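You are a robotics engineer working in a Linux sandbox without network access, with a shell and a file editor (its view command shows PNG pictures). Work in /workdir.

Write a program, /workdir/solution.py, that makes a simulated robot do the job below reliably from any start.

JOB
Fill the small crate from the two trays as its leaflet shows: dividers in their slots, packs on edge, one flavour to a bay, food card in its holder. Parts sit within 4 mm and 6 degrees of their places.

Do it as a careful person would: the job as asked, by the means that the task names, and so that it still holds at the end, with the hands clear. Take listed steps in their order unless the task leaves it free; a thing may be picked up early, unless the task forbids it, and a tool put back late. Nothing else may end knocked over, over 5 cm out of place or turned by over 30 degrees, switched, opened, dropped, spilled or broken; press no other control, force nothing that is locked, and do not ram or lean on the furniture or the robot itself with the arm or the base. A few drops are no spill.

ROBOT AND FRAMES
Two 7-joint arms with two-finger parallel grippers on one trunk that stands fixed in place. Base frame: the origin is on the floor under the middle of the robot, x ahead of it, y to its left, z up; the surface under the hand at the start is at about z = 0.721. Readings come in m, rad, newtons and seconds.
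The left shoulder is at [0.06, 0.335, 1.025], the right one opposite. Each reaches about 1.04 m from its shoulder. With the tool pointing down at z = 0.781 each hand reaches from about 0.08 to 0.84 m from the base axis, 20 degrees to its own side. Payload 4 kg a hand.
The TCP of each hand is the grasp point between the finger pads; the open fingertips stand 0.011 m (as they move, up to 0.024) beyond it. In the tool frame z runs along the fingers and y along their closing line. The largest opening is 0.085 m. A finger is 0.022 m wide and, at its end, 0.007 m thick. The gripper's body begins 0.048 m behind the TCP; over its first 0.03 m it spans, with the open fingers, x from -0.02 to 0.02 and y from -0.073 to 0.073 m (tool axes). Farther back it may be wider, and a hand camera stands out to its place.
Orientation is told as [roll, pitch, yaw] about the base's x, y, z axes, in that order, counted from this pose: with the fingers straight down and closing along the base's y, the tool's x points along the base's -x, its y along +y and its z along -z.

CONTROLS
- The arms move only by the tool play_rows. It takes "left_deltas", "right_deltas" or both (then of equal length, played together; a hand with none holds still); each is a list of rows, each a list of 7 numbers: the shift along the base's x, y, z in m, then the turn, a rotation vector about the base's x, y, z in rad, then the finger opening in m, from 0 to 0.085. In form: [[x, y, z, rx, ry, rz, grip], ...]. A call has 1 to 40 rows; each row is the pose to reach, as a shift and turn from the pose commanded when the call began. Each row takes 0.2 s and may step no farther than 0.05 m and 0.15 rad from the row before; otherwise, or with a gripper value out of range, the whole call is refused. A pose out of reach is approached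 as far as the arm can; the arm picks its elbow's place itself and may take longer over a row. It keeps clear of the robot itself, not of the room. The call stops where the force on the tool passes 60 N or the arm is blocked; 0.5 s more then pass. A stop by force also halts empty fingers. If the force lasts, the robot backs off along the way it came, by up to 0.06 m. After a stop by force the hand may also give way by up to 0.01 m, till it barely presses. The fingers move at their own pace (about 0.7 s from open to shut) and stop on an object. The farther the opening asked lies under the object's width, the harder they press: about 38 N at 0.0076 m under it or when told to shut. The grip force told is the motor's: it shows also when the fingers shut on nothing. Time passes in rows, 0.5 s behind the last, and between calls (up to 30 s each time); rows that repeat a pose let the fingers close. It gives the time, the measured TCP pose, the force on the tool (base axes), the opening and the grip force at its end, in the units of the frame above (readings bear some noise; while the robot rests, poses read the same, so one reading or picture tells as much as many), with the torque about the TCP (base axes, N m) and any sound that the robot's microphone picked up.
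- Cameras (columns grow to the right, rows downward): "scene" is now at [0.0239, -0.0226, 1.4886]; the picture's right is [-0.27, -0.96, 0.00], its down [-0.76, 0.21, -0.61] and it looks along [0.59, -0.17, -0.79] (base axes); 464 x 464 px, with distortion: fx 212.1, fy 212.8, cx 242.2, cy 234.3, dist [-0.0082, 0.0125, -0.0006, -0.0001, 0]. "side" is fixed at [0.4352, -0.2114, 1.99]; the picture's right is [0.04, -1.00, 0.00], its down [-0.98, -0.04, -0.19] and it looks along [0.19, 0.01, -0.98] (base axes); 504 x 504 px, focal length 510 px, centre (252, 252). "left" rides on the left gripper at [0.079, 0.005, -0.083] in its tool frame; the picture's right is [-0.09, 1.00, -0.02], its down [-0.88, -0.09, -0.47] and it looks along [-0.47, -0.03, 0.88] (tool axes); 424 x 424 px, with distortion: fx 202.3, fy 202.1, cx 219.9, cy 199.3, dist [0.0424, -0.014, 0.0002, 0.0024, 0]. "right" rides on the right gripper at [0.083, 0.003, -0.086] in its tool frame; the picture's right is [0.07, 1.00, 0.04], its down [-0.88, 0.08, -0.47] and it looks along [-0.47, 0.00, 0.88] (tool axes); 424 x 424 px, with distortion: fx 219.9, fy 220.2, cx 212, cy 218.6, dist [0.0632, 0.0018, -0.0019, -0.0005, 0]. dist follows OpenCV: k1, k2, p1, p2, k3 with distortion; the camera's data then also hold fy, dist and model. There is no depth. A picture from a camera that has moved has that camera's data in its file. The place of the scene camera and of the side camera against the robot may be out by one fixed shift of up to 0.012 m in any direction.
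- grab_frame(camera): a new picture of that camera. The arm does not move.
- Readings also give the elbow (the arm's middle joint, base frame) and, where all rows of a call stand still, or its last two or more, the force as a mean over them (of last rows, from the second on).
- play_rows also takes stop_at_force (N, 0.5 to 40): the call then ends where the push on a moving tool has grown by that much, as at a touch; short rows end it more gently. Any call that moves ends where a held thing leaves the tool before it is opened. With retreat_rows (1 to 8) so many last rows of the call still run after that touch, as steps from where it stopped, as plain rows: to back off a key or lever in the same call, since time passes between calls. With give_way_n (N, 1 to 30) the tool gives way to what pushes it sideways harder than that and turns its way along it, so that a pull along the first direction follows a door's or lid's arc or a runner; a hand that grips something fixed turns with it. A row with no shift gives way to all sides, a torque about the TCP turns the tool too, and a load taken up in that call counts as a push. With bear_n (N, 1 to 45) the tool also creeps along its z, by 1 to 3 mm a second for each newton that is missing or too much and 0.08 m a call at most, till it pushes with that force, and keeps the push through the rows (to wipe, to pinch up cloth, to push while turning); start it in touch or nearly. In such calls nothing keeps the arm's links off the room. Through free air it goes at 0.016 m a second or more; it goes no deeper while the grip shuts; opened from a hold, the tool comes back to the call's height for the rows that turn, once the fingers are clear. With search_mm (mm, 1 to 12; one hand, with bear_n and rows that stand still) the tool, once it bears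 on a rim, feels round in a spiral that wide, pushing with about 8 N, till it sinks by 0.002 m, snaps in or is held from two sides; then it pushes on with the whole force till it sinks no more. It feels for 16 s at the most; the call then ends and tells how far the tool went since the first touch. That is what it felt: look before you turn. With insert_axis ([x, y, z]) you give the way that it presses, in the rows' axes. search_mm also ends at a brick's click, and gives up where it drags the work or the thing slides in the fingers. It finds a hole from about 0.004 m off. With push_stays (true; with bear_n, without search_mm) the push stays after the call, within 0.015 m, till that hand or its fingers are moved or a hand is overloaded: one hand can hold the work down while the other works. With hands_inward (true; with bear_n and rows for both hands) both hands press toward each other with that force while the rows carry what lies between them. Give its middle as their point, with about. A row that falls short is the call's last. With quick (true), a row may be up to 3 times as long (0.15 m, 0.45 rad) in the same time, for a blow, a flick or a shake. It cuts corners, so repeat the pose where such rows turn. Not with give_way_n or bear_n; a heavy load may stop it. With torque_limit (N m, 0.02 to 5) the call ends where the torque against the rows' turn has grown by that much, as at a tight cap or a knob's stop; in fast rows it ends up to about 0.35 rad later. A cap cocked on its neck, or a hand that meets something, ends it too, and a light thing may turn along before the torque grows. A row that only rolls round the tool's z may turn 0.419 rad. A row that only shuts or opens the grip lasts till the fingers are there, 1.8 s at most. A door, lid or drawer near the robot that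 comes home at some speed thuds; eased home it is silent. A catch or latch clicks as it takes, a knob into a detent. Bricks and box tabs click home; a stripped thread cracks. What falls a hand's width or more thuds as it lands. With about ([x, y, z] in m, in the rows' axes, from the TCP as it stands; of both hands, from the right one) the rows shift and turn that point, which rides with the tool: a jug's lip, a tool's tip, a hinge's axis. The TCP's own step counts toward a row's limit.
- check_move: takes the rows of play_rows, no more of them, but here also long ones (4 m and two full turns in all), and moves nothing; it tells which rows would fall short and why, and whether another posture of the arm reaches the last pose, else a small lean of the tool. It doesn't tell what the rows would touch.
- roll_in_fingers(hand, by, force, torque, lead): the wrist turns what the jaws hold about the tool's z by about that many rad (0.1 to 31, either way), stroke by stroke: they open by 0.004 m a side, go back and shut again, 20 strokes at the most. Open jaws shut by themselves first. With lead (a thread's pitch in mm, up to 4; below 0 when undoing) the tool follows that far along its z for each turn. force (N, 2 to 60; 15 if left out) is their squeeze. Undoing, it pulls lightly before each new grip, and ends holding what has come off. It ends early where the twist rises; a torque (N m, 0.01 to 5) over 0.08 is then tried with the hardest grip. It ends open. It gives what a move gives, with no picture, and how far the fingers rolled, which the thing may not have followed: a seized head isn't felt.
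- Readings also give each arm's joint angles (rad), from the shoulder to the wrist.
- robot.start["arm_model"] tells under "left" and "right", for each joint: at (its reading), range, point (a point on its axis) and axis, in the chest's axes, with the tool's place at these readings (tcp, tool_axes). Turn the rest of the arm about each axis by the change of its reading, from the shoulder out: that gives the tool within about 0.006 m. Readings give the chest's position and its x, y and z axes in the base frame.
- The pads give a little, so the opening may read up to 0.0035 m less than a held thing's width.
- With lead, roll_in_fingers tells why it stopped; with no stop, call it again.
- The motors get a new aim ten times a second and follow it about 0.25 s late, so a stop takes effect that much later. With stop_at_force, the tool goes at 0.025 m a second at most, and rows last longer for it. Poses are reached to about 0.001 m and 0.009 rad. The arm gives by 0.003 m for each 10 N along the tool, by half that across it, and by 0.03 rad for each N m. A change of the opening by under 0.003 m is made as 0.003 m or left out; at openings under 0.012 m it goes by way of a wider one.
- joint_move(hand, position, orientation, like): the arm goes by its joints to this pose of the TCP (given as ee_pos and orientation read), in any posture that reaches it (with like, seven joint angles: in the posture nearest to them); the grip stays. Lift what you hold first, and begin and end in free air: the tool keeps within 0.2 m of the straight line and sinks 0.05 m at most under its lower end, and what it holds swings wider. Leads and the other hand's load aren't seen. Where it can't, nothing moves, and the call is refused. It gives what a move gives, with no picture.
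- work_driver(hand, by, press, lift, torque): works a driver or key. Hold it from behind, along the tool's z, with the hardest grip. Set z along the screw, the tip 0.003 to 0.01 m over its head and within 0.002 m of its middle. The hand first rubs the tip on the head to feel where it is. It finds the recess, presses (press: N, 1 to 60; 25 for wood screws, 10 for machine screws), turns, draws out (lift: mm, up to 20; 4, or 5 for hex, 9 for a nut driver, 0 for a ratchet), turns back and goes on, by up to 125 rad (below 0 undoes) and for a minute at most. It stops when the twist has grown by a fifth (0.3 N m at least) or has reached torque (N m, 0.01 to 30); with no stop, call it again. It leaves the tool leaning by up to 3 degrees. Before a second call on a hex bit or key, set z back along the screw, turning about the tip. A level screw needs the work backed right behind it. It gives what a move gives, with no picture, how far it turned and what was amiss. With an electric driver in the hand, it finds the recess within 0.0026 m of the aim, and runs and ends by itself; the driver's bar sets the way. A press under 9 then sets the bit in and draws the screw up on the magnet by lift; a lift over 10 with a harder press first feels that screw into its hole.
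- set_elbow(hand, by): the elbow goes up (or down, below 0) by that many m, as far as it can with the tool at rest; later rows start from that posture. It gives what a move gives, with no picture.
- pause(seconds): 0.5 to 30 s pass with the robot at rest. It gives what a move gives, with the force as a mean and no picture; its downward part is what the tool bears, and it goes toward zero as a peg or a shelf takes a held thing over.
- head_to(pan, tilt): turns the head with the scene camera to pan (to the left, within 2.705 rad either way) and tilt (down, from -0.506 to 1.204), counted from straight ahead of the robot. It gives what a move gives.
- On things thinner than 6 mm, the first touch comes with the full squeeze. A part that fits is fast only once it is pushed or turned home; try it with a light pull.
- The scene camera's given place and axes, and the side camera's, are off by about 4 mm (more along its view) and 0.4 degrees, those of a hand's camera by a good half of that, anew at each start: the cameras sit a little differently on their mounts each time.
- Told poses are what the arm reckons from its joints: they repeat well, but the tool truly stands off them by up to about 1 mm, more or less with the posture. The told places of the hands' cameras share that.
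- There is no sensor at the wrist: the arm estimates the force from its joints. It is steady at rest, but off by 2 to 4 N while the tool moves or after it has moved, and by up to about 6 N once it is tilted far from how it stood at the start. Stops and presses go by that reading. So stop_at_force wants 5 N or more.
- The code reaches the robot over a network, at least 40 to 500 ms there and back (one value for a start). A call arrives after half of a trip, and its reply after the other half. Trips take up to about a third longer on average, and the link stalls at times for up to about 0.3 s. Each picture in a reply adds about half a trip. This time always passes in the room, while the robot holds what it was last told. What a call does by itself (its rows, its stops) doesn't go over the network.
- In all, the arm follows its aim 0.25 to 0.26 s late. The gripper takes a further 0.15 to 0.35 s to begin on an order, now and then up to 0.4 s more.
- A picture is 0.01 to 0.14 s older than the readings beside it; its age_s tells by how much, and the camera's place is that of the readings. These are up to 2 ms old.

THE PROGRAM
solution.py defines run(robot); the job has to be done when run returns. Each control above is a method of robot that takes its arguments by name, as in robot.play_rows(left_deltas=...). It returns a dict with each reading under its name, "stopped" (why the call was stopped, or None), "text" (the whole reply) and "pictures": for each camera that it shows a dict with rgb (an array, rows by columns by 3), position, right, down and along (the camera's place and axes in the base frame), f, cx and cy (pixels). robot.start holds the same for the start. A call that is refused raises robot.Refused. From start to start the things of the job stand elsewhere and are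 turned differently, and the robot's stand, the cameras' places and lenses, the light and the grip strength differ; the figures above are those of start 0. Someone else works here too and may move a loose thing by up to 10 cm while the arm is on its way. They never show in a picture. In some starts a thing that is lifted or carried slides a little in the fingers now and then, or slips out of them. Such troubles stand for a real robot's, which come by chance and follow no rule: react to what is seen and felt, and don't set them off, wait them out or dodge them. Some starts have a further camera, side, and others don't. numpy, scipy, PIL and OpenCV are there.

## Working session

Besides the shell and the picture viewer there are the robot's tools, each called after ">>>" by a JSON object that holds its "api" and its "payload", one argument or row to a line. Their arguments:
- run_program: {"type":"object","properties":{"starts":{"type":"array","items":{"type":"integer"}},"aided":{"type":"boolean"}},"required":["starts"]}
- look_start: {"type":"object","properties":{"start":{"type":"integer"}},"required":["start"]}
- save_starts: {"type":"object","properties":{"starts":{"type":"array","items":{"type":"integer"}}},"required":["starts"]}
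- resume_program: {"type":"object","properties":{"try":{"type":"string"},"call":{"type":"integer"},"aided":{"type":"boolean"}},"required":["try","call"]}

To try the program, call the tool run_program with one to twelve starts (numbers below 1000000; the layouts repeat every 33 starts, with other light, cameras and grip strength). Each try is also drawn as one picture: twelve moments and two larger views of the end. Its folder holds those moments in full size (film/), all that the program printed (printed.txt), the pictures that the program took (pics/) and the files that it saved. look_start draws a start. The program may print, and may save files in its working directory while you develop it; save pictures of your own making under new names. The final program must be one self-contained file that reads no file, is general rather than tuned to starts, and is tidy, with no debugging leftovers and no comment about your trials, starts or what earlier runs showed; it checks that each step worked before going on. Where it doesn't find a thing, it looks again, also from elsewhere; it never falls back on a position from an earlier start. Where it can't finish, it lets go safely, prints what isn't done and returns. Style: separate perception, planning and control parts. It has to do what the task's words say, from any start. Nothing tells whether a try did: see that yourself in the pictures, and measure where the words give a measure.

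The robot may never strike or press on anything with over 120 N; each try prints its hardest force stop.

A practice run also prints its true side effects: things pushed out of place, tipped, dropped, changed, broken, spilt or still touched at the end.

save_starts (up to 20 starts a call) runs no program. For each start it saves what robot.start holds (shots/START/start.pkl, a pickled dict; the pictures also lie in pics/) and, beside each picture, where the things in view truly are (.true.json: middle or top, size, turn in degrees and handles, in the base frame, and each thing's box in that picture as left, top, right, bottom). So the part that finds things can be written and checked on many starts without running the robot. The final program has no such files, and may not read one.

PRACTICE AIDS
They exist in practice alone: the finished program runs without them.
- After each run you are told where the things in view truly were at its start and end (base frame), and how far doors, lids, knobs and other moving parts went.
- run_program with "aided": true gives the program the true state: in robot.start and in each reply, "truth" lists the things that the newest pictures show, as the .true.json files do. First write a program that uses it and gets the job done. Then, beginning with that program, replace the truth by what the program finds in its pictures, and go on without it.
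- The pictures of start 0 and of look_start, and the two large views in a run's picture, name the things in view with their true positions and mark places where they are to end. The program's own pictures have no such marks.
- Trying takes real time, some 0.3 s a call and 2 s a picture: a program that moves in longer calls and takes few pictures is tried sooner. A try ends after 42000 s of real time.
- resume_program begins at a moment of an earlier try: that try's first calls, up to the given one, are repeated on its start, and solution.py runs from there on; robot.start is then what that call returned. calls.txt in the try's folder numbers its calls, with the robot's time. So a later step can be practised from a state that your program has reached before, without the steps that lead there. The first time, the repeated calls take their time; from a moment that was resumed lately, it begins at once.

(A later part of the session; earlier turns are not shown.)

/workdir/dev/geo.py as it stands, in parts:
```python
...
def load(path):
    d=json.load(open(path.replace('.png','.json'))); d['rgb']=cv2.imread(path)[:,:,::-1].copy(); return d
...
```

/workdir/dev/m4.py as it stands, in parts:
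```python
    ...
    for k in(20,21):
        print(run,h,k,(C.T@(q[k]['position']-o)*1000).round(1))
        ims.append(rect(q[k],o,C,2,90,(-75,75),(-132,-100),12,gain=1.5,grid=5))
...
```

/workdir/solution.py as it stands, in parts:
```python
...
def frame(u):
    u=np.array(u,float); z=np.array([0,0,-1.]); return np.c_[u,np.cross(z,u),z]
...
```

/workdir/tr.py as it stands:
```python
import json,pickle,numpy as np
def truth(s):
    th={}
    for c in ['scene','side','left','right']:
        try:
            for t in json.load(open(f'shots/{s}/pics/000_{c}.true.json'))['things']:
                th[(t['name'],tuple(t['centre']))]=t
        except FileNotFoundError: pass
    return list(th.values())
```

View /workdir/v/a.png

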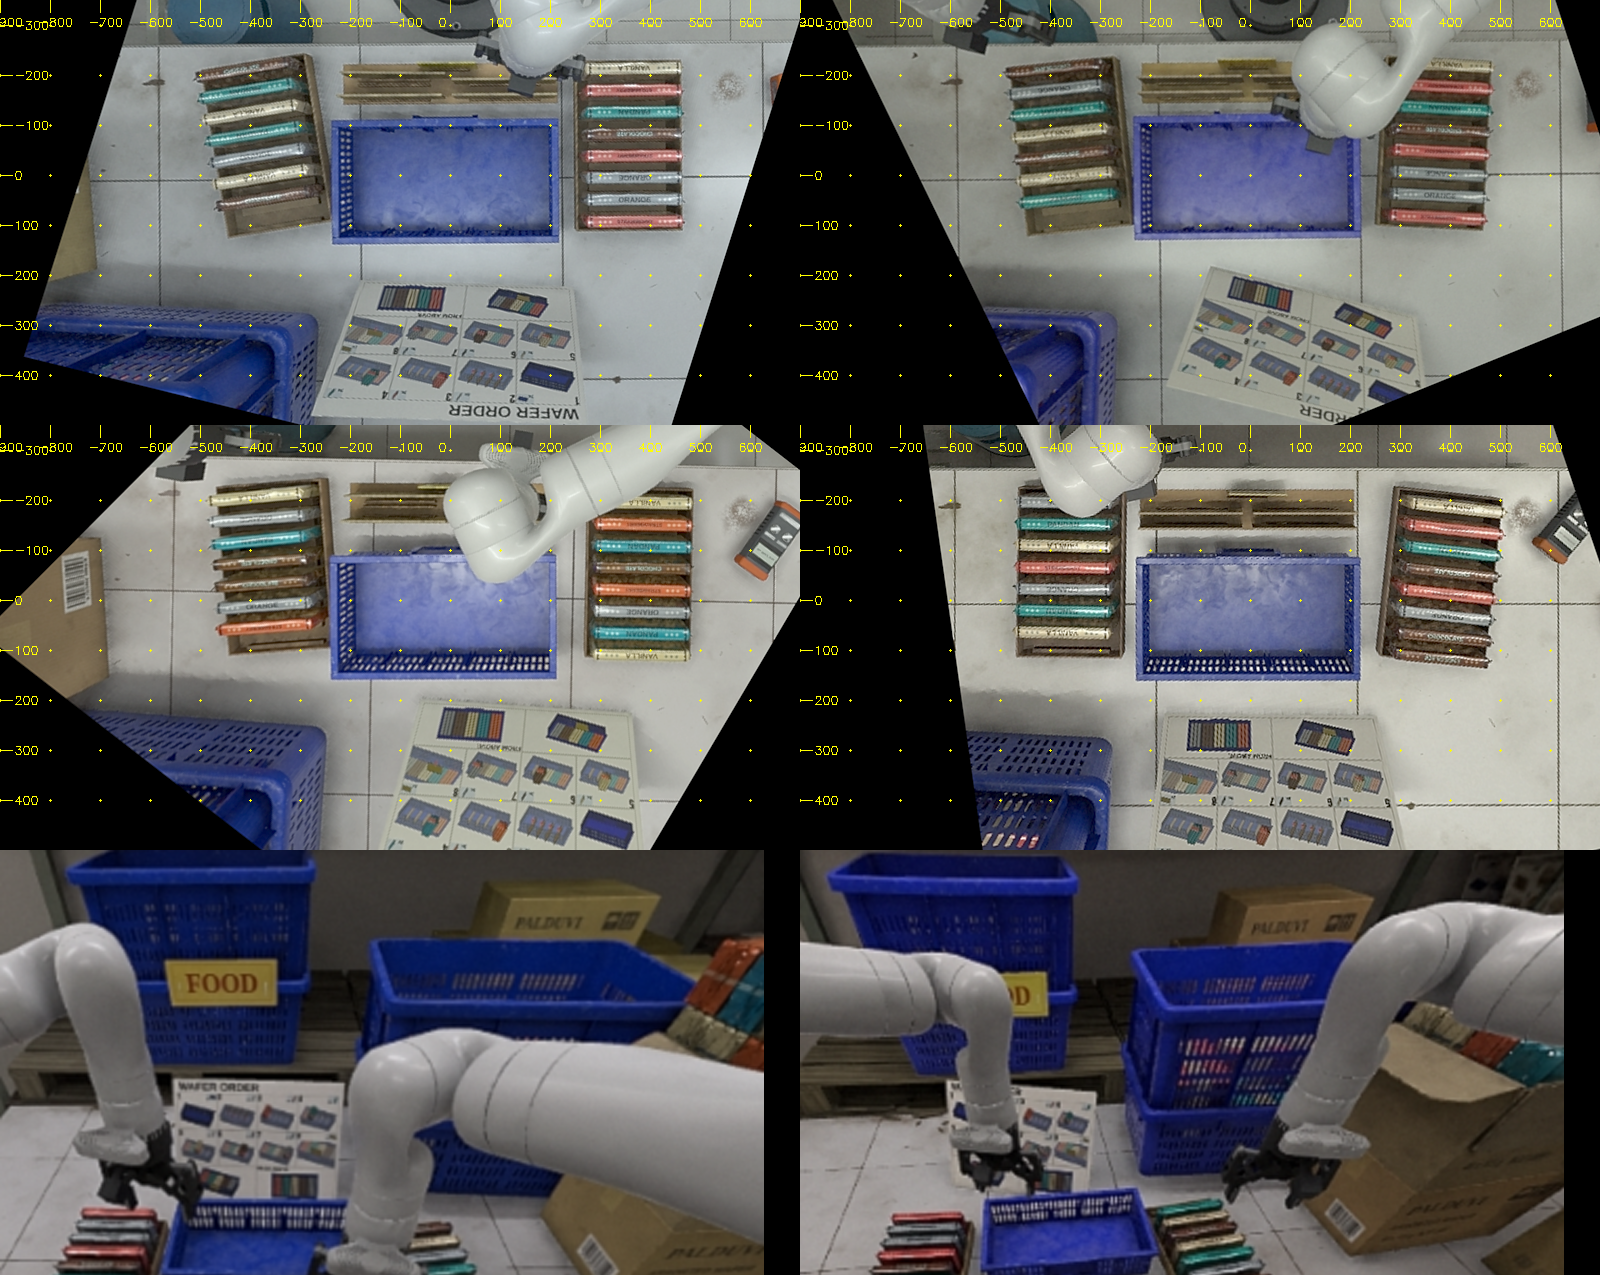

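```bash
cd /workdir; grep -m1 "stopped in row" runs/008_start0/printed.txt | cut -c150-600; mkdir -p src; cat > src/0_head.py <<'E'
"""Fill the small crate as its leaflet shows: dividers, packs by flavour, food card.

Lengths are in metres and angles in radians. A pose is a 4 x 4 matrix in the base frame.
The crate's frame lies on the table under the middle of its rim, y along its length.
A part's frame lies in the middle of its top edge, x along that edge and z up.
A hand's frame lies between the shut fingertips, x toward its camera and z toward its wrist.
"""
from collections import namedtuple
from dataclasses import dataclass, field
from itertools import permutations, product

import cv2
import numpy as np
from scipy.ndimage import gaussian_filter1d, uniform_filter1d
from scipy.optimize import least_squares, linear_sum_assignment, minimize
from scipy.spatial.transform import Rotation

DEG = np.pi / 180

# ======================================================================================
# The things of the job and the robot's build
# ======================================================================================

Shape = namedtuple("Shape", "name length thickness height rest_top")
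DIVIDER = Shape("divider", 0.197, 0.004, 0.062, 0.068)
PACK = Shape("pack", 0.186, 0.021, 0.088, 0.092)
CARD = Shape("food card", 0.110, 0.002, 0.070, 0.076)

FLAVOURS = ("strawberry", "pandan", "vanilla", "chocolate", "orange")
PACKS_PER_BAY = 3

RIM_HEIGHT = 0.100
RIM_OUTER = (0.1125, 0.2055)
RIM_INNER = (0.1004, 0.1934)
CRATE_FLOOR = 0.004
SLOTS_Y = (0.117, 0.039, -0.039, -0.117)
BAYS_Y = (0.156, 0.078, 0.0, -0.078, -0.156)
BAY_PITCH = 0.0243
HOLDER_X, HOLDER_TOP = -0.1165, 0.122
TRAY_PITCH, TRAY_SLOTS = 0.040, 8

TABLE_GUESS = 0.72
SHOULDERS = {"left": np.array([0.06, 0.335, 1.025]), "right": np.array([0.06, -0.335, 1.025])}
UPPER_ARM, FOREARM, HAND_LENGTH = 0.421, 0.314, 0.333
TIP_BEYOND_TCP = 0.024
FINGER_WIDTH = 0.022
WIDE_OPEN = 0.085


# ======================================================================================
# Geometry
# ======================================================================================

def pose(position=(0, 0, 0), heading=0.0, side=0.0, lean=0.0):
    """Turn by heading about z, tip by side about x, then lean the z axis back toward -x."""
    matrix = np.eye(4)
    matrix[:3, :3] = Rotation.from_euler("ZXY", [heading, side, -lean]).as_matrix()
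    matrix[:3, 3] = position
    return matrix


def angles_of(matrix):
    """Heading, side and lean of a pose."""
    return Rotation.from_matrix(matrix[:3, :3]).as_euler("ZXY") * (1, 1, -1)


def heading_of(matrix):
    return np.arctan2(-matrix[0, 1], matrix[1, 1])


def shifted(matrix, shift):
    """The pose moved along the base's axes."""
    return pose(shift) @ matrix


def raised(matrix, height):
    return shifted(matrix, (0, 0, height))


def apply(matrix, points):
    return np.asarray(points, float) @ matrix[:3, :3].T + matrix[:3, 3]


def relative(frame, matrix):
    """The pose as seen in the given frame."""
    return np.linalg.solve(frame, matrix)


def turn_between(first, second):
    return Rotation.from_matrix(second[:3, :3] @ first[:3, :3].T).as_rotvec()


def distance(first, second):
    return np.linalg.norm(first[:3, 3] - second[:3, 3])


def wrap(angle, period=2 * np.pi):
    return (angle + period / 2) % period - period / 2


def grid(xs, ys, z=0.0):
    """Points of a level plane as an array of len(xs) x len(ys) x 3."""
    return np.stack(np.broadcast_arrays(np.asarray(xs)[:, None], np.asarray(ys)[None], z), -1)


def span(half, step):
    count = int(round(half / step))
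    return np.arange(-count, count + 1) * step


E
cat > src/1_picture.py <<'E'
# ======================================================================================
# Perception: pictures and the crate
# ======================================================================================

class Picture:
    """A camera picture that can be read at points of the room."""

    def __init__(self, data, hand=None, opening=0.0, mount=np.zeros(6)):
        self.rgb = np.asarray(data["rgb"], np.float32)
        self.focal = np.array([data["f"], data.get("fy", data["f"])])
        self.centre = np.array([data["cx"], data["cy"]]) - 0.5
        self.dist = data.get("dist", (0, 0, 0, 0, 0))
        self.told = pose(data["position"])
        axes = np.array([data["right"], data["down"], data["along"]]).T
        self.told[:3, :3] = Rotation.from_matrix(axes).as_matrix()
        self.hand = hand
        self.set_mount(mount)
        self.clear = np.ones(self.rgb.shape[:2], np.float32)
        if hand is not None:
            self._mask_gripper(opening)

    def set_mount(self, mount):
        """Correct the told camera pose by a shift and a rotation vector in its own axes."""
        error = pose(mount[:3])
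        error[:3, :3] = Rotation.from_rotvec(mount[3:]).as_matrix()
        self.camera = self.told @ error

    def _mask_gripper(self, opening):
        gap = opening / 2 - 0.001
        tip = 0.013 * (opening / WIDE_OPEN) ** 3 - 0.003
        finger = [(0.013, gap, tip), (0.013, gap + 0.012, tip),
                  (0.016, gap, 0.045), (0.016, gap + 0.016, 0.045)]
        links = [(0.018, gap, tip + 0.036), (0.018, gap + 0.036, tip + 0.04),
                 (0.022, gap - 0.002, 0.09), (0.022, 0.08, 0.095), (0.022, 0.075, 0.065)]
        palm = [(0.024, 0.0, 0.069), (0.024, 0.05, 0.069), (0.04, 0.0, 0.11), (0.04, 0.05, 0.11)]
        for piece, mirror in product((finger, links, palm), (1, -1)):
            corners = [(x * flip, y * mirror, z) for x, y, z in piece for flip in (1, -1)]
            pixels = self.project(apply(self.hand, corners), limit=np.inf)
            cv2.fillConvexPoly(self.clear, cv2.convexHull(pixels.round().astype(np.int32)), 0)

    def project(self, points, limit=3.0):
        local = (points - self.camera[:3, 3]) @ self.camera[:3, :3]
        depth = np.maximum(local[..., 2], 1e-3)
        x, y = local[..., 0] / depth, local[..., 1] / depth
        k1, k2, p1, p2, k3 = self.dist
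        square = x * x + y * y
        r = np.minimum(square, 3.0)
        gain = 1 + r * (k1 + r * (k2 + r * k3))
        pixels = np.stack([x * gain + 2 * p1 * x * y + p2 * (r + 2 * x * x),
                           y * gain + p1 * (r + 2 * y * y) + 2 * p2 * x * y], -1)
        pixels = pixels * self.focal + self.centre
        pixels[square > limit] = -1000
        return pixels

    def read(self, pixels, layer=None):
        """Values of a layer (the colours by default) at the pixels, and which are in view."""
        layer = self.rgb if layer is None else layer
        flat = pixels.reshape(-1, 2).astype(np.float32)
        count = len(flat)
        flat = np.pad(flat, ((0, -count % 1024), (0, 0))).reshape(-1, 1024, 2)
        values = cv2.remap(layer, flat, None, cv2.INTER_LINEAR)
        clear = cv2.remap(self.clear, flat, None, cv2.INTER_LINEAR)
        shape = pixels.shape[:-1]
        return (values.reshape(-1, *layer.shape[2:])[:count].reshape(shape + layer.shape[2:]),
                clear.ravel()[:count].reshape(shape) > 0.99)

    def sample(self, points, layer=None):
        return self.read(self.project(points), layer)


def blueness(rgb):
    excess = (rgb[..., 2] - rgb[..., :2].max(-1)) / (rgb[..., 2] + 20)
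    return np.clip((excess - 0.10) / 0.2, 0, 1).astype(np.float32)


def rim_outline(half, step):
    """Points along the straight parts of a rim edge, with their outward normals."""
    points, normals = [], []
    for axis, sign in product((0, 1), (-1, 1)):
        for along in span(RIM_INNER[1 - axis] - 0.006, step):
            point, normal = [along, along, RIM_HEIGHT], [0, 0, 0]
            point[axis], normal[axis] = sign * half[axis], sign
            points.append(point)
            normals.append(normal)
    return np.array(points), np.array(normals, float)


def search_crate(pictures, guess, reach, turn, step, heights=(0.0,)):
    """The pose near the guess whose rim is blue and whose surroundings are not, and its score."""
    edge, normals = rim_outline(RIM_OUTER, 0.025)
    outside = edge + normals * max(0.006, 1.5 * step)
    probes = np.stack([edge - normals * max(0.006, step), outside, outside * (1, 1, 0)])
    shifts = np.concatenate([grid(span(reach[0], step), span(reach[1], step), z).reshape(-1, 3)
                             for z in heights])
    layers = [blueness(cv2.GaussianBlur(p.rgb, (0, 0), 0.8)) for p in pictures]
    best = (-np.inf, guess)
    for angle in span(turn, step / 0.25):
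        turned = guess @ pose(heading=angle)
        points = apply(turned, probes)[None] + shifts[:, None, None]
        score = 0
        for picture, layer in zip(pictures, layers):
            blue, seen = picture.sample(points, layer)
            around = np.where(seen[:, 1:], blue[:, 1:], 1).min(1)
            score = score + ((blue[:, 0] - around) * (seen[:, 0] & seen[:, 1])).mean(1)
        index = score.argmax()
        if score[index] > best[0]:
            best = (score[index], shifted(turned, shifts[index]))
    return best[1], best[0] / len(pictures)


class Rim:
    """Fits the crate's pose, and if asked the cameras' mounts, to the rim's two top edges."""

    def __init__(self):
        outer, outer_normals = rim_outline(RIM_OUTER, 0.005)
        inner, inner_normals = rim_outline(RIM_INNER, 0.005)
        self.points = np.concatenate([outer, inner])
        self.off_rim = np.concatenate([outer_normals, -inner_normals])
        self.is_outer = np.arange(len(self.points)) < len(outer)
        self.along = np.cross(self.off_rim, (0, 0, 1))

    def edges(self, picture, crate, window):
        """Indices of the edge points found, their pixels and the edge's normals there."""
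        points = apply(crate, self.points)
        pixels = picture.project(points)
        tangent = picture.project(apply(crate, self.points + self.along * 1e-3)) - pixels
        off_rim = picture.project(apply(crate, self.points + self.off_rim * 1e-3)) - pixels
        normal = tangent[:, ::-1] * (1, -1) / (np.linalg.norm(tangent, axis=1)[:, None] + 1e-9)
        normal *= np.sign((normal * off_rim).sum(1))[:, None]
        steps = span(window + 2, 0.5)
        profile, seen = picture.read(pixels[:, None] + normal[:, None] * steps[:, None],
                                     cv2.GaussianBlur(picture.rgb, (0, 0), 0.7))
        slope = np.linalg.norm(profile[:, 2:] - profile[:, :-2], axis=-1)
        slope[:, :3] = slope[:, -3:] = 0
        rows, peak = np.arange(len(points)), slope.argmax(1).clip(3, slope.shape[1] - 4)
        before, top, after = (slope[rows, peak + k] for k in (-1, 0, 1))
        offset = steps[peak + 1] + 0.25 * (before - after) / (before - 2 * top + after - 1e-6)
        facing = (apply(np.linalg.inv(crate), picture.camera[:3, 3]) - self.points) * self.off_rim
        good = (seen.all(1) & (top > 8) & (before > 0) & (after > 0)
                & (blueness(profile[rows, peak - 3]) > 0.3)
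                & ~(self.is_outer & (facing.sum(1) > 0)))
        return np.flatnonzero(good), (pixels + normal * offset[:, None])[good], normal[good]

    def errors(self, picture, crate, edges):
        indices, pixels, normals = edges
        return ((picture.project(apply(crate, self.points[indices])) - pixels) * normals).sum(1)

    def support(self, picture, crate):
        """How many points of the long and of the short edges lie where the pose has them."""
        edges = self.edges(picture, crate, 3)
        close = edges[0][abs(self.errors(picture, crate, edges)) < 0.8]
        long_edge = self.off_rim[close, 0] != 0
        return long_edge.sum(), (~long_edge).sum()

    def fit(self, groups, crate, calibrate=False, free_height=False, windows=(6, 4, 2, 2)):
        """Groups are lists of pictures by one camera. Gives the pose and the groups' mounts."""
        spread = [0.02, 0.02, 0.02 if free_height else 1e-4, 5 * DEG]
        spread = np.array(spread + ([0.004] * 3 + [0.4 * DEG] * 3) * len(groups) * calibrate)
        pictures = [picture for group in groups for picture in group]

        def settle(values):
            values = values * spread
            mounts = values[4:].reshape(-1, 6)
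            for group, mount in zip(groups, mounts):
                for picture in group:
                    picture.set_mount(mount)
            return crate @ pose(values[:3], values[3]), mounts

        def residuals(values, found):
            fitted = settle(values)[0]
            return np.concatenate([self.errors(p, fitted, e) for p, e in zip(pictures, found)]
                                  + [values])

        values = np.zeros(len(spread))
        for window in windows:
            fitted = settle(values)[0]
            found = [self.edges(picture, fitted, window) for picture in pictures]
            values = least_squares(residuals, values, args=(found,), loss="soft_l1", f_scale=0.3,
                                   xtol=1e-4, ftol=1e-5, max_nfev=25).x
        return settle(values)


RIM = Rim()


E
cat > src/4_reach.py <<'E'
# ======================================================================================
# Planning: reach and views
# ======================================================================================

def wrist_of(hand):
    return hand[:3, 3] + hand[:3, 2] * HAND_LENGTH


def reachable(arm, hand, crate=None, margin=0.006):
    """Whether the arm, elbow up, holds this hand pose within its joints' ranges."""
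    wrist = wrist_of(hand)
    line = wrist - SHOULDERS[arm]
    length = np.linalg.norm(line)
    if not 0.30 < length < UPPER_ARM + FOREARM - margin:
        return False
    if crate is not None and not inside_workspace(apply(np.linalg.inv(crate), wrist)):
        return False
    line = line / length
    up = np.array([0, 0, 1.0]) - line * line[2]
    along = (UPPER_ARM ** 2 - FOREARM ** 2 + length ** 2) / (2 * length)
    rise = np.sqrt(max(UPPER_ARM ** 2 - along ** 2, 0))
    forearm = (line * (length - along) - up / np.linalg.norm(up) * rise) / FOREARM
    x, y, z = forearm @ hand[:3, :3]
    bend, roll = np.arccos(np.clip(-z, -1, 1)), np.arctan2(y, x)
    return 20 * DEG < bend < 110 * DEG and abs(roll) < 140 * DEG


def inside_workspace(point):
    """The room over the rack, the trays and the crate, for a wrist (crate's frame)."""
    return point[0] < 0.14 and -0.50 < point[1] < 0.62


def view_pose(arm, target, heading, standoff, side=0.0, lean=0.0, crate=None):
    """A hand pose whose camera sees the target, tipped no more than the arm's reach asks."""
    away = (target - SHOULDERS[arm]) * (1, 1, 0)
    axis = np.cross(away / np.linalg.norm(away), (0, 0, 1))
    for tip in np.arange(0, 56, 2) * DEG:
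        hand = pose(target, heading, side, lean)
        hand[:3, :3] = Rotation.from_rotvec(axis * tip).as_matrix() @ hand[:3, :3]
        hand = hand @ pose((-0.04, 0, standoff))
        hand[2, 3] = max(hand[2, 3], target[2] + 0.06)
        if reachable(arm, hand, crate, margin=0.015):
            return hand
    return None


def parking_pose(arm):
    return pose((0.32, SHOULDERS[arm][1] * 1.35, 1.04))


E
cat > src/6_control.py <<'E'
# ======================================================================================
# Control
# ======================================================================================

class Trouble(Exception):
    """A step did not work; the message says what was seen or felt."""


class Arm:
    """One arm with its gripper and camera, moved by hand poses."""

    TOOL = pose((0, 0, TIP_BEYOND_TCP)) @ np.diag([1.0, -1, -1, 1])

    def __init__(self, robot, name):
        self.robot, self.name = robot, name
        self.reply = robot.start
        self.opening = min(self.width, WIDE_OPEN)
        self.mount = np.zeros(6)
        self.aim = self.hand
        model = robot.start["arm_model"][name]
        sense = np.sign(np.dot(model["axis"][6], model["tool_axes"][2]))
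        by_joint = -sense * self.reply[f"{name}_joint angles"][6]
        self.heading = by_joint + wrap(heading_of(self.aim) - by_joint)

    @property
    def width(self):
        return self.reply[f"{self.name}_gripper_width"]

    @property
    def squeeze(self):
        return self.reply[f"{self.name}_grasp_force"]

    @property
    def hand(self):
        """The measured hand pose."""
        tool = pose(self.reply[f"{self.name}_ee_pos"])
        turn = Rotation.from_euler("xyz", self.reply[f"{self.name}_orientation"])
        tool[:3, :3] = turn.as_matrix() @ np.diag([-1.0, 1, -1])
        return tool @ np.linalg.inv(self.TOOL)

    def look(self):
        data = self.robot.grab_frame(camera=self.name)["pictures"][self.name]
        return Picture(data, self.hand, self.width, self.mount)

    def _path(self, start, heading, target, step):
        """Poses on the way: the wrist goes straight, so it stays within reach."""
        first = np.r_[heading, angles_of(start)[1:]]
        last = angles_of(target)
        sweep = np.linalg.norm(last - first)
        length = distance(start, target) + 0.05 * sweep
        count = int(np.ceil(max(length / step, sweep / (3 * step), 1)))
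        shares = np.arange(1, count + 1) / count
        if step > 0.012:
            speeds = np.r_[0.4, np.ones(count), 0.4]
            shares = np.cumsum(speeds) / speeds.sum()
        path = []
        for share in shares:
            wrist = wrist_of(start) + (wrist_of(target) - wrist_of(start)) * share
            hand = pose(wrist, *(first + (last - first) * share)) @ pose((0, 0, -HAND_LENGTH))
            hand[2, 3] = start[2, 3] + (target[2, 3] - start[2, 3]) * share
            path.append(hand)
        return path

    def _play(self, path, **options):
        """Play the poses; False where the hand was stopped or fell short."""
        for first in range(0, len(path), 40):
            chunk = path[first:first + 40]
            start = self.aim @ self.TOOL
            rows = [[*map(float, (hand @ self.TOOL)[:3, 3] - start[:3, 3]),
                     *map(float, turn_between(self.aim, hand)), float(self.opening)]
                    for hand in chunk]
            self.reply = self.robot.play_rows(**{f"{self.name}_deltas": rows}, **options)
            stopped = self.reply["stopped"] or "out of reach" in self.reply["text"]
            self.aim = self.hand if stopped else chunk[-1]
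            for hand in chunk:
                self.heading += wrap(heading_of(hand) - self.heading)
            self.heading += wrap(heading_of(self.aim) - self.heading)
            if stopped:
                return False
        return True

    def move(self, *targets, opening=None, step=0.036, **options):
        """Go through the hand poses; False where the hand did not get to the last one."""
        if opening is not None:
            self.opening = opening
        path, start, heading = [], self.aim, self.heading
        for target in targets:
            path += self._path(start, heading, target, step)
            start, heading = target, heading_of(target)
        return self._play(path + path[-1:], **options)


E
cat > dev/job_survey.py <<'E'
import pickle, time
def run(robot):
    arms={h:Arm(robot,h) for h in('left','right')}
    log=[]
    for a in arms.values(): print(a.name,a.heading,a.move(parking_pose(a.name),opening=WIDE_OPEN),a.reply[a.name+'_joint angles'])
    t=time.process_time()
    scene=Picture(robot.grab_frame(camera='scene')['pictures']['scene']); log.append(('scene',scene))
    crate,sc=search_crate([scene],pose((0.68,0,TABLE_GUESS)),(0.25,0.42),30*DEG,0.016)
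    crate,sc=search_crate([scene],crate,(0.03,0.03),6*DEG,0.004)
    print('coarse',crate[:3,3],heading_of(crate)/DEG,sc,time.process_time()-t)
    for a in arms.values():
        s=1 if a.name=='left' else -1
        views=[('rack',-0.23,0.06*s,0,0.11,0,0),('rack',-0.15,0.09*s,0,0.11,0,0),
               ('crate',0,0.03*s,0,0.16,0,0),('crate',0,0.10*s,0,0.10,0,25),('crate',0,0.1*s,55*s,0.08,0,0),('crate',0,0.05*s,100*s,0.15,0,20),
               ('crate',0,0.10*s,-45*s,0.09,0,0),('crate',0,0.08*s,-90*s,0.14,0,20),('crate',0,0.12*s,-90*s,0.10,0,-10),
               ('tray',-0.10,0.36*s,-90*s,0.17,0,0),('tray',0.02,0.37*s,-90*s,0.15,0,0)]
        for tag,x,y,h,d,side,lean in views:
            v=view_pose(a.name,apply(crate,(x,y,0.1)),heading_of(crate)+h*DEG,d,side*DEG,lean*DEG,crate)
            if v is None: print(a.name,tag,h,'no view'); continue
            ok=a.move(v)
            if not ok: print(a.name,tag,h,a.reply['stopped'],[l for l in a.reply['text'].split('\n') if 'reach' in l])
            log.append((a.name+' '+tag,a.look()))
        a.move(parking_pose(a.name))
    out=[]
    for tag,p in log:
        d=dict(p.__dict__); d['rgb']=d['rgb'].astype(np.uint8); d['clear']=d['clear'].astype(np.uint8); out.append((tag,d))
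    pickle.dump((crate,out,robot.start.get('truth')),open('log.pkl','wb'))
E
cat src/0_head.py src/1_picture.py src/4_reach.py src/6_control.py dev/job_survey.py > solution.py; cat > dev/t1.py <<'E'
import sys,pickle,time; sys.path.insert(0,'.')
from solution import *
from tr import truth
for s in range(0,33,3):
    st=pickle.load(open(f'shots/{s}/start.pkl','rb'))
    scene=Picture(st['pictures']['scene']); t=time.time()
    crate,sc0=search_crate([scene],pose((0.68,0,TABLE_GUESS)),(0.25,0.42),30*DEG,0.016)
    crate,sc=search_crate([scene],crate,(0.03,0.03),6*DEG,0.004)
    cr=[t for t in truth(s) if 'small' in t['name']][0]
    class R: start=st
    print(s,((crate[:3,3]-cr['centre']+[0,0,.05])*1000).round(),round(heading_of(crate)/DEG-cr['yaw']-90,1),round(sc0,2),round(sc,2),round(time.time()-t,1),[round(Arm(R,h).heading,2) for h in('left','right')],[st[h+'_joint angles'][6] for h in('left','right')])
E
python3 dev/t1.py
```

```text
the force on the tool changed by as much as was asked; the commanded pose now lies on the row's line, as far along as the tool got [] q [-0.215, 1.052, -0.981, 1.162, 0.85, 1.319, 0.681] 7.2s
0 [ 17. -16.  -1.] 0.9 0.99 0.77 0.3 [np.float64(3.14), np.float64(3.14)] [-2.409, 2.653]
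3 [ 4. -7.  3.] 1.0 0.98 0.88 0.4 [np.float64(-3.14), np.float64(3.14)] [2.532, 2.466]
6 [14.  4. -3.] 0.3 0.96 0.78 0.3 [np.float64(-3.14), np.float64(3.14)] [2.459, 2.492]
9 [18.  8. -3.] -1.2 0.98 0.92 0.3 [np.float64(-3.14), np.float64(-3.14)] [2.384, -2.571]
12 [11. -7.  1.] 0.8 0.97 0.92 0.3 [np.float64(-3.14), np.float64(3.14)] [2.62, 2.498]
15 [15. -3.  3.] -0.2 0.83 0.78 0.3 [np.float64(-3.14), np.float64(-3.14)] [2.402, -2.546]
18 [19. -5. -5.] -2.0 0.77 0.65 0.4 [np.float64(-3.14), np.float64(3.14)] [2.365, 2.452]
21 [-4. -4. 10.] -0.1 0.96 0.87 0.4 [np.float64(-3.14), np.float64(-3.14)] [2.496, -2.398]
24 [  9. -14.  -9.] -0.7 0.95 0.87 0.4 [np.float64(-3.14), np.float64(3.14)] [2.499, 2.52]
27 [24.  0.  2.] 0.6 0.92 0.7 0.4 [np.float64(-3.14), np.float64(3.14)] [2.436, 2.517]
30 [15. -1. -8.] 0.7 0.99 0.77 0.4 [np.float64(-3.14), np.float64(-3.14)] [2.527, -2.429]
```

>>> {"api": "run_program", "payload": {
  "starts": [33,59,50,37,65,47,61],
  "aided": true
}}

```text
start 33: the program ran to its end; ended at 93 s after 47 calls; force stops 0; side effects: none; picture: runs/009_start33/film.png
truly, at the start (base frame, m): small blue crate middle [0.759, -0.24, 0.771], turned -101.0 degrees; card divider middle [0.626, -0.105, 0.758], turned -101.0 degrees; card divider middle [0.585, -0.317, 0.758], turned 79.0 degrees; card divider middle [0.597, -0.099, 0.758], turned -101.0 degrees; card divider middle [0.556, -0.311, 0.758], turned 79.0 degrees; food card middle [0.545, -0.179, 0.762], turned 78.0 degrees; vanilla tray pack middle [0.638, 0.179, 0.769], turned -107.0 degrees; strawberry tray pack middle [0.676, 0.168, 0.769], turned -107.0 degrees; pandan tray pack middle [0.715, 0.156, 0.769], turned -107.0 degrees; chocolate tray pack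 middle [0.753, 0.144, 0.769], turned -107.0 degrees; strawberry tray pack middle [0.791, 0.132, 0.769], turned -107.0 degrees; orange tray pack middle [0.829, 0.121, 0.769], turned -107.0 degrees; vanilla tray pack middle [0.726, -0.583, 0.769], turned -102.0 degrees; pandan tray pack middle [0.686, -0.575, 0.769], turned -102.0 degrees; chocolate tray pack middle [0.868, 0.11, 0.769], turned 73.0 degrees; pandan tray pack middle [0.53, -0.542, 0.769], turned 79.0 degrees
truly, at the end (base frame, m): small blue crate middle [0.759, -0.24, 0.771], turned -101.0 degrees; card divider middle [0.626, -0.105, 0.758], turned -101.0 degrees; card divider middle [0.585, -0.317, 0.758], turned 79.0 degrees; card divider middle [0.597, -0.099, 0.758], turned -101.0 degrees; card divider middle [0.556, -0.311, 0.758], turned 79.0 degrees; food card middle [0.545, -0.179, 0.762], turned 78.0 degrees; vanilla tray pack middle [0.638, 0.179, 0.769], turned -107.0 degrees; strawberry tray pack middle [0.676, 0.168, 0.769], turned -107.0 degrees; pandan tray pack middle [0.715, 0.156, 0.769], turned -107.0 degrees; chocolate tray pack middle [0.753, 0.144, 0.769], turned -107.0 degrees; strawberry tray pack middle [0.791, 0.132, 0.769], turned -107.0 degrees; orange tray pack middle [0.829, 0.121, 0.769], turned -107.0 degrees; vanilla tray pack middle [0.726, -0.583, 0.769], turned -102.0 degrees; pandan tray pack middle [0.686, -0.575, 0.769], turned -102.0 degrees; chocolate tray pack middle [0.868, 0.11, 0.769], turned 73.0 degrees; pandan tray pack middle [0.53, -0.542, 0.769], turned 79.0 degrees
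left -3.141592653589793 True [0.108, -0.068, 0.522, 1.859, 0.031, 1.342, 0.407]
right 3.1415926535897936 True [-1.534, -0.049, -1.018, 1.824, -0.045, 1.34, 0.525]
coarse [ 0.776 -0.24   0.72 ] -9.167324722093172 0.8623039 0.36800338000000005
left crate 100 no view

start 59: the program ran to its end; ended at 86 s after 47 calls; force stops 0; side effects: none; picture: runs/009_start59/film.png
truly, at the start (base frame, m): small blue crate middle [0.724, 0.162, 0.778], turned -80.0 degrees; card divider middle [0.54, 0.246, 0.765], turned 100.0 degrees; card divider middle [0.577, 0.033, 0.765], turned 100.0 degrees; card divider middle [0.512, 0.241, 0.765], turned 100.0 degrees; card divider middle [0.529, 0.031, 0.765], turned 100.0 degrees; food card middle [0.495, 0.125, 0.769], turned 100.0 degrees; vanilla tray pack middle [0.458, 0.487, 0.776], turned -81.0 degrees; strawberry tray pack middle [0.498, 0.494, 0.776], turned -81.0 degrees; pandan tray pack middle [0.537, 0.5, 0.776], turned -81.0 degrees; chocolate tray pack middle [0.577, 0.506, 0.776], turned -81.0 degrees; strawberry tray pack middle [0.616, 0.512, 0.776], turned -81.0 degrees; orange tray pack middle [0.656, 0.519, 0.776], turned -81.0 degrees; vanilla tray pack middle [0.735, 0.531, 0.776], turned -81.0 degrees; pandan tray pack middle [0.695, 0.525, 0.776], turned -81.0 degrees; chocolate tray pack middle [0.729, -0.179, 0.776], turned 104.0 degrees; pandan tray pack middle [0.652, -0.199, 0.776], turned -74.0 degrees
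truly, at the end (base frame, m): small blue crate middle [0.724, 0.162, 0.778], turned -80.0 degrees; card divider middle [0.54, 0.246, 0.765], turned 100.0 degrees; card divider middle [0.577, 0.033, 0.765], turned 100.0 degrees; card divider middle [0.512, 0.241, 0.765], turned 100.0 degrees; card divider middle [0.529, 0.031, 0.765], turned 100.0 degrees; food card middle [0.495, 0.125, 0.769], turned 100.0 degrees; vanilla tray pack middle [0.458, 0.487, 0.776], turned -81.0 degrees; strawberry tray pack middle [0.498, 0.494, 0.776], turned -81.0 degrees; pandan tray pack middle [0.537, 0.5, 0.776], turned -81.0 degrees; chocolate tray pack middle [0.577, 0.506, 0.776], turned -81.0 degrees; strawberry tray pack middle [0.616, 0.512, 0.776], turned -81.0 degrees; orange tray pack middle [0.656, 0.519, 0.776], turned -81.0 degrees; vanilla tray pack middle [0.735, 0.531, 0.776], turned -81.0 degrees; pandan tray pack middle [0.695, 0.525, 0.776], turned -81.0 degrees; chocolate tray pack middle [0.729, -0.179, 0.776], turned 104.0 degrees; pandan tray pack middle [0.652, -0.199, 0.776], turned -74.0 degrees
left -3.141592653589793 True [-0.887, -0.038, -0.415, 1.834, -0.021, 1.34, 0.478]
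right 3.1395926535897933 True [-0.183, -0.052, 0.25, 1.852, 0.01, 1.342, 0.431]
coarse [0.744 0.168 0.72 ] 10.084057194302488 0.9257097 0.40263691999999995
right crate -100 no view

start 50: the program ran to its end; ended at 97 s after 47 calls; force stops 0; side effects: none; picture: runs/009_start50/film.png
truly, at the start (base frame, m): small blue crate middle [0.639, 0.217, 0.768], turned -76.0 degrees; card divider middle [0.46, 0.283, 0.755], turned -76.0 degrees; card divider middle [0.514, 0.073, 0.755], turned 104.0 degrees; card divider middle [0.432, 0.275, 0.755], turned -76.0 degrees; card divider middle [0.472, 0.069, 0.755], turned 103.0 degrees; food card middle [0.431, 0.164, 0.759], turned 104.0 degrees; vanilla tray pack middle [0.359, 0.501, 0.766], turned -76.0 degrees; strawberry tray pack middle [0.398, 0.511, 0.766], turned -76.0 degrees; pandan tray pack middle [0.437, 0.521, 0.766], turned -76.0 degrees; chocolate tray pack middle [0.476, 0.531, 0.766], turned -76.0 degrees; strawberry tray pack middle [0.514, 0.541, 0.766], turned -76.0 degrees; orange tray pack middle [0.553, 0.551, 0.766], turned -76.0 degrees; vanilla tray pack middle [0.718, -0.114, 0.766], turned -67.0 degrees; pandan tray pack middle [0.571, -0.177, 0.766], turned -67.0 degrees; chocolate tray pack middle [0.534, -0.193, 0.766], turned 114.0 degrees; pandan tray pack middle [0.645, -0.146, 0.766], turned -67.0 degrees
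truly, at the end (base frame, m): small blue crate middle [0.639, 0.217, 0.768], turned -76.0 degrees; card divider middle [0.46, 0.283, 0.755], turned -76.0 degrees; card divider middle [0.514, 0.073, 0.755], turned 104.0 degrees; card divider middle [0.432, 0.275, 0.755], turned -76.0 degrees; card divider middle [0.472, 0.069, 0.755], turned 103.0 degrees; food card middle [0.431, 0.164, 0.759], turned 104.0 degrees; vanilla tray pack middle [0.359, 0.501, 0.766], turned -76.0 degrees; strawberry tray pack middle [0.398, 0.511, 0.766], turned -76.0 degrees; pandan tray pack middle [0.437, 0.521, 0.766], turned -76.0 degrees; chocolate tray pack middle [0.476, 0.531, 0.766], turned -76.0 degrees; strawberry tray pack middle [0.514, 0.541, 0.766], turned -76.0 degrees; orange tray pack middle [0.553, 0.551, 0.766], turned -76.0 degrees; vanilla tray pack middle [0.718, -0.114, 0.766], turned -67.0 degrees; pandan tray pack middle [0.571, -0.177, 0.766], turned -67.0 degrees; chocolate tray pack middle [0.534, -0.193, 0.766], turned 114.0 degrees; pandan tray pack middle [0.645, -0.146, 0.766], turned -67.0 degrees
left -3.1385926535897934 True [0.885, -0.208, 1.129, 1.873, 0.192, 1.358, 0.199]
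right 3.1415926535897927 True [0.201, -0.077, 0.604, 1.862, 0.042, 1.34, 0.398]
coarse [0.648 0.224 0.72 ] 15.584452027558394 0.745747 0.394310941
right crate -100 no view

start 37: the program ran to its end; ended at 95 s after 49 calls; force stops 0; side effects: none; picture: runs/009_start37/film.png
truly, at the start (base frame, m): small blue crate middle [0.603, 0.103, 0.766], turned -76.0 degrees; card divider middle [0.425, 0.169, 0.753], turned -76.0 degrees; card divider middle [0.479, -0.04, 0.753], turned 104.0 degrees; card divider middle [0.397, 0.162, 0.753], turned -76.0 degrees; card divider middle [0.45, -0.048, 0.753], turned 104.0 degrees; food card middle [0.395, 0.05, 0.757], turned 104.0 degrees; vanilla tray pack middle [0.32, 0.409, 0.764], turned -79.0 degrees; strawberry tray pack middle [0.36, 0.417, 0.764], turned -79.0 degrees; pandan tray pack middle [0.399, 0.425, 0.764], turned -79.0 degrees; chocolate tray pack middle [0.438, 0.432, 0.764], turned -79.0 degrees; strawberry tray pack middle [0.478, 0.44, 0.764], turned -79.0 degrees; orange tray pack middle [0.517, 0.447, 0.764], turned -79.0 degrees; vanilla tray pack middle [0.687, -0.221, 0.764], turned 110.0 degrees; pandan tray pack middle [0.574, -0.262, 0.764], turned -70.0 degrees; chocolate tray pack middle [0.649, -0.235, 0.764], turned 110.0 degrees; pandan tray pack middle [0.724, -0.208, 0.764], turned 110.0 degrees
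truly, at the end (base frame, m): small blue crate middle [0.603, 0.103, 0.766], turned -76.0 degrees; card divider middle [0.425, 0.169, 0.753], turned -76.0 degrees; card divider middle [0.479, -0.04, 0.753], turned 104.0 degrees; card divider middle [0.397, 0.162, 0.753], turned -76.0 degrees; card divider middle [0.45, -0.048, 0.753], turned 104.0 degrees; food card middle [0.395, 0.05, 0.757], turned 104.0 degrees; vanilla tray pack middle [0.32, 0.409, 0.764], turned -79.0 degrees; strawberry tray pack middle [0.36, 0.417, 0.764], turned -79.0 degrees; pandan tray pack middle [0.399, 0.425, 0.764], turned -79.0 degrees; chocolate tray pack middle [0.438, 0.432, 0.764], turned -79.0 degrees; strawberry tray pack middle [0.478, 0.44, 0.764], turned -79.0 degrees; orange tray pack middle [0.517, 0.447, 0.764], turned -79.0 degrees; vanilla tray pack middle [0.687, -0.221, 0.764], turned 110.0 degrees; pandan tray pack middle [0.574, -0.262, 0.764], turned -70.0 degrees; chocolate tray pack middle [0.649, -0.235, 0.764], turned 110.0 degrees; pandan tray pack middle [0.724, -0.208, 0.764], turned 110.0 degrees
left -3.143589653581294 True [-0.918, -0.037, -0.45, 1.833, -0.016, 1.342, 0.468]
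right 3.141592653589793 True [-0.588, -0.038, -0.134, 1.84, -0.009, 1.344, 0.456]
coarse [0.612 0.096 0.72 ] 14.667719555349079 0.85264874 0.343576761

start 65: the program ran to its end; ended at 88 s after 47 calls; force stops 0; side effects: none; picture: runs/009_start65/film.png
truly, at the start (base frame, m): small blue crate middle [0.644, -0.224, 0.776], turned -98.0 degrees; card divider middle [0.486, -0.079, 0.763], turned -98.0 degrees; card divider middle [0.454, -0.293, 0.763], turned 82.0 degrees; card divider middle [0.457, -0.075, 0.763], turned -98.0 degrees; card divider middle [0.426, -0.289, 0.763], turned 82.0 degrees; food card middle [0.422, -0.177, 0.767], turned 83.0 degrees; vanilla tray pack middle [0.478, 0.177, 0.774], turned -101.0 degrees; strawberry tray pack middle [0.518, 0.169, 0.774], turned -101.0 degrees; pandan tray pack middle [0.557, 0.162, 0.774], turned -101.0 degrees; chocolate tray pack middle [0.596, 0.154, 0.774], turned -101.0 degrees; strawberry tray pack middle [0.636, 0.147, 0.774], turned -101.0 degrees; orange tray pack middle [0.675, 0.139, 0.774], turned -101.0 degrees; vanilla tray pack middle [0.714, 0.132, 0.774], turned -101.0 degrees; pandan tray pack middle [0.581, -0.56, 0.774], turned -98.0 degrees; chocolate tray pack middle [0.541, -0.555, 0.774], turned -98.0 degrees; pandan tray pack middle [0.621, -0.566, 0.774], turned 82.0 degrees
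truly, at the end (base frame, m): small blue crate middle [0.644, -0.224, 0.776], turned -98.0 degrees; card divider middle [0.486, -0.079, 0.763], turned -98.0 degrees; card divider middle [0.454, -0.293, 0.763], turned 82.0 degrees; card divider middle [0.457, -0.075, 0.763], turned -98.0 degrees; card divider middle [0.426, -0.289, 0.763], turned 82.0 degrees; food card middle [0.422, -0.177, 0.767], turned 83.0 degrees; vanilla tray pack middle [0.478, 0.177, 0.774], turned -101.0 degrees; strawberry tray pack middle [0.518, 0.169, 0.774], turned -101.0 degrees; pandan tray pack middle [0.557, 0.162, 0.774], turned -101.0 degrees; chocolate tray pack middle [0.596, 0.154, 0.774], turned -101.0 degrees; strawberry tray pack middle [0.636, 0.147, 0.774], turned -101.0 degrees; orange tray pack middle [0.675, 0.139, 0.774], turned -101.0 degrees; vanilla tray pack middle [0.714, 0.132, 0.774], turned -101.0 degrees; pandan tray pack middle [0.581, -0.56, 0.774], turned -98.0 degrees; chocolate tray pack middle [0.541, -0.555, 0.774], turned -98.0 degrees; pandan tray pack middle [0.621, -0.566, 0.774], turned 82.0 degrees
left 3.143592653589793 True [-0.093, -0.059, 0.326, 1.855, 0.023, 1.34, 0.41]
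right -3.1395926535897933 True [0.236, -0.08, 0.63, 1.864, 0.051, 1.34, 0.382]
coarse [ 0.668 -0.228  0.72 ] -7.333859777674538 0.8641615 0.37793455400000003
left crate 100 no view

start 47: the program ran to its end; ended at 103 s after 47 calls; force stops 0; side effects: none; picture: runs/009_start47/film.png
truly, at the start (base frame, m): small blue crate middle [0.736, 0.001, 0.771], turned -80.0 degrees; card divider middle [0.554, 0.09, 0.758], turned -84.0 degrees; card divider middle [0.577, -0.124, 0.758], turned 96.0 degrees; card divider middle [0.525, 0.087, 0.758], turned -84.0 degrees; card divider middle [0.549, -0.127, 0.758], turned 96.0 degrees; food card middle [0.508, -0.023, 0.762], turned 96.0 degrees; vanilla tray pack middle [0.467, 0.402, 0.769], turned -86.0 degrees; strawberry tray pack middle [0.506, 0.405, 0.769], turned -86.0 degrees; pandan tray pack middle [0.546, 0.408, 0.769], turned -86.0 degrees; chocolate tray pack middle [0.586, 0.411, 0.769], turned -86.0 degrees; strawberry tray pack middle [0.626, 0.414, 0.769], turned -86.0 degrees; orange tray pack middle [0.666, 0.417, 0.769], turned -86.0 degrees; vanilla tray pack middle [0.615, -0.354, 0.769], turned -81.0 degrees; pandan tray pack middle [0.694, -0.342, 0.769], turned -81.0 degrees; chocolate tray pack middle [0.773, -0.33, 0.769], turned 99.0 degrees; pandan tray pack middle [0.654, -0.348, 0.769], turned 99.0 degrees
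truly, at the end (base frame, m): small blue crate middle [0.736, 0.001, 0.771], turned -80.0 degrees; card divider middle [0.554, 0.09, 0.758], turned -84.0 degrees; card divider middle [0.577, -0.124, 0.758], turned 96.0 degrees; card divider middle [0.525, 0.087, 0.758], turned -84.0 degrees; card divider middle [0.549, -0.127, 0.758], turned 96.0 degrees; food card middle [0.508, -0.023, 0.762], turned 96.0 degrees; vanilla tray pack middle [0.467, 0.402, 0.769], turned -86.0 degrees; strawberry tray pack middle [0.506, 0.405, 0.769], turned -86.0 degrees; pandan tray pack middle [0.546, 0.408, 0.769], turned -86.0 degrees; chocolate tray pack middle [0.586, 0.411, 0.769], turned -86.0 degrees; strawberry tray pack middle [0.626, 0.414, 0.769], turned -86.0 degrees; orange tray pack middle [0.666, 0.417, 0.769], turned -86.0 degrees; vanilla tray pack middle [0.615, -0.354, 0.769], turned -81.0 degrees; pandan tray pack middle [0.694, -0.342, 0.769], turned -81.0 degrees; chocolate tray pack middle [0.773, -0.33, 0.769], turned 99.0 degrees; pandan tray pack middle [0.654, -0.348, 0.769], turned 99.0 degrees
left -3.141592653589793 True [-0.6, -0.04, -0.147, 1.841, -0.007, 1.342, 0.456]
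right 3.14359665359246 True [-0.723, -0.04, -0.262, 1.84, -0.014, 1.34, 0.468]
coarse [0.748 0.    0.72 ] 10.08405719430249 0.89133805 0.383632876
left crate 100 no view

start 61: the program ran to its end; ended at 88 s after 47 calls; force stops 0; side effects: none; picture: runs/009_start61/film.png
truly, at the start (base frame, m): small blue crate middle [0.729, -0.017, 0.768], turned -85.0 degrees; card divider middle [0.562, 0.083, 0.755], turned -85.0 degrees; card divider middle [0.581, -0.132, 0.755], turned 95.0 degrees; card divider middle [0.533, 0.081, 0.755], turned -85.0 degrees; card divider middle [0.552, -0.134, 0.755], turned 95.0 degrees; food card middle [0.514, -0.029, 0.759], turned 95.0 degrees; vanilla tray pack middle [0.505, 0.319, 0.766], turned -75.0 degrees; strawberry tray pack middle [0.543, 0.33, 0.766], turned -75.0 degrees; pandan tray pack middle [0.582, 0.34, 0.766], turned -75.0 degrees; chocolate tray pack middle [0.621, 0.35, 0.766], turned -75.0 degrees; strawberry tray pack middle [0.659, 0.36, 0.766], turned -75.0 degrees; orange tray pack middle [0.698, 0.37, 0.766], turned -75.0 degrees; vanilla tray pack middle [0.775, 0.392, 0.766], turned -75.0 degrees; pandan tray pack middle [0.737, 0.379, 0.766], turned -75.0 degrees; chocolate tray pack middle [0.769, -0.376, 0.766], turned -84.0 degrees; pandan tray pack middle [0.689, -0.383, 0.766], turned 96.0 degrees
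truly, at the end (base frame, m): small blue crate middle [0.729, -0.017, 0.768], turned -85.0 degrees; card divider middle [0.562, 0.083, 0.755], turned -85.0 degrees; card divider middle [0.581, -0.132, 0.755], turned 95.0 degrees; card divider middle [0.533, 0.081, 0.755], turned -85.0 degrees; card divider middle [0.552, -0.134, 0.755], turned 95.0 degrees; food card middle [0.514, -0.029, 0.759], turned 95.0 degrees; vanilla tray pack middle [0.505, 0.319, 0.766], turned -75.0 degrees; strawberry tray pack middle [0.543, 0.33, 0.766], turned -75.0 degrees; pandan tray pack middle [0.582, 0.34, 0.766], turned -75.0 degrees; chocolate tray pack middle [0.621, 0.35, 0.766], turned -75.0 degrees; strawberry tray pack middle [0.659, 0.36, 0.766], turned -75.0 degrees; orange tray pack middle [0.698, 0.37, 0.766], turned -75.0 degrees; vanilla tray pack middle [0.775, 0.392, 0.766], turned -75.0 degrees; pandan tray pack middle [0.737, 0.379, 0.766], turned -75.0 degrees; chocolate tray pack middle [0.769, -0.376, 0.766], turned -84.0 degrees; pandan tray pack middle [0.689, -0.383, 0.766], turned 96.0 degrees
left -3.141592653589793 True [-0.396, -0.049, 0.044, 1.85, 0.003, 1.337, 0.442]
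right 3.141592653589793 True [-0.785, -0.04, -0.319, 1.84, -0.016, 1.339, 0.469]
coarse [ 0.732 -0.02   0.72 ] 4.583662361046587 0.89685196 0.36916111
left crate 100 no view
```

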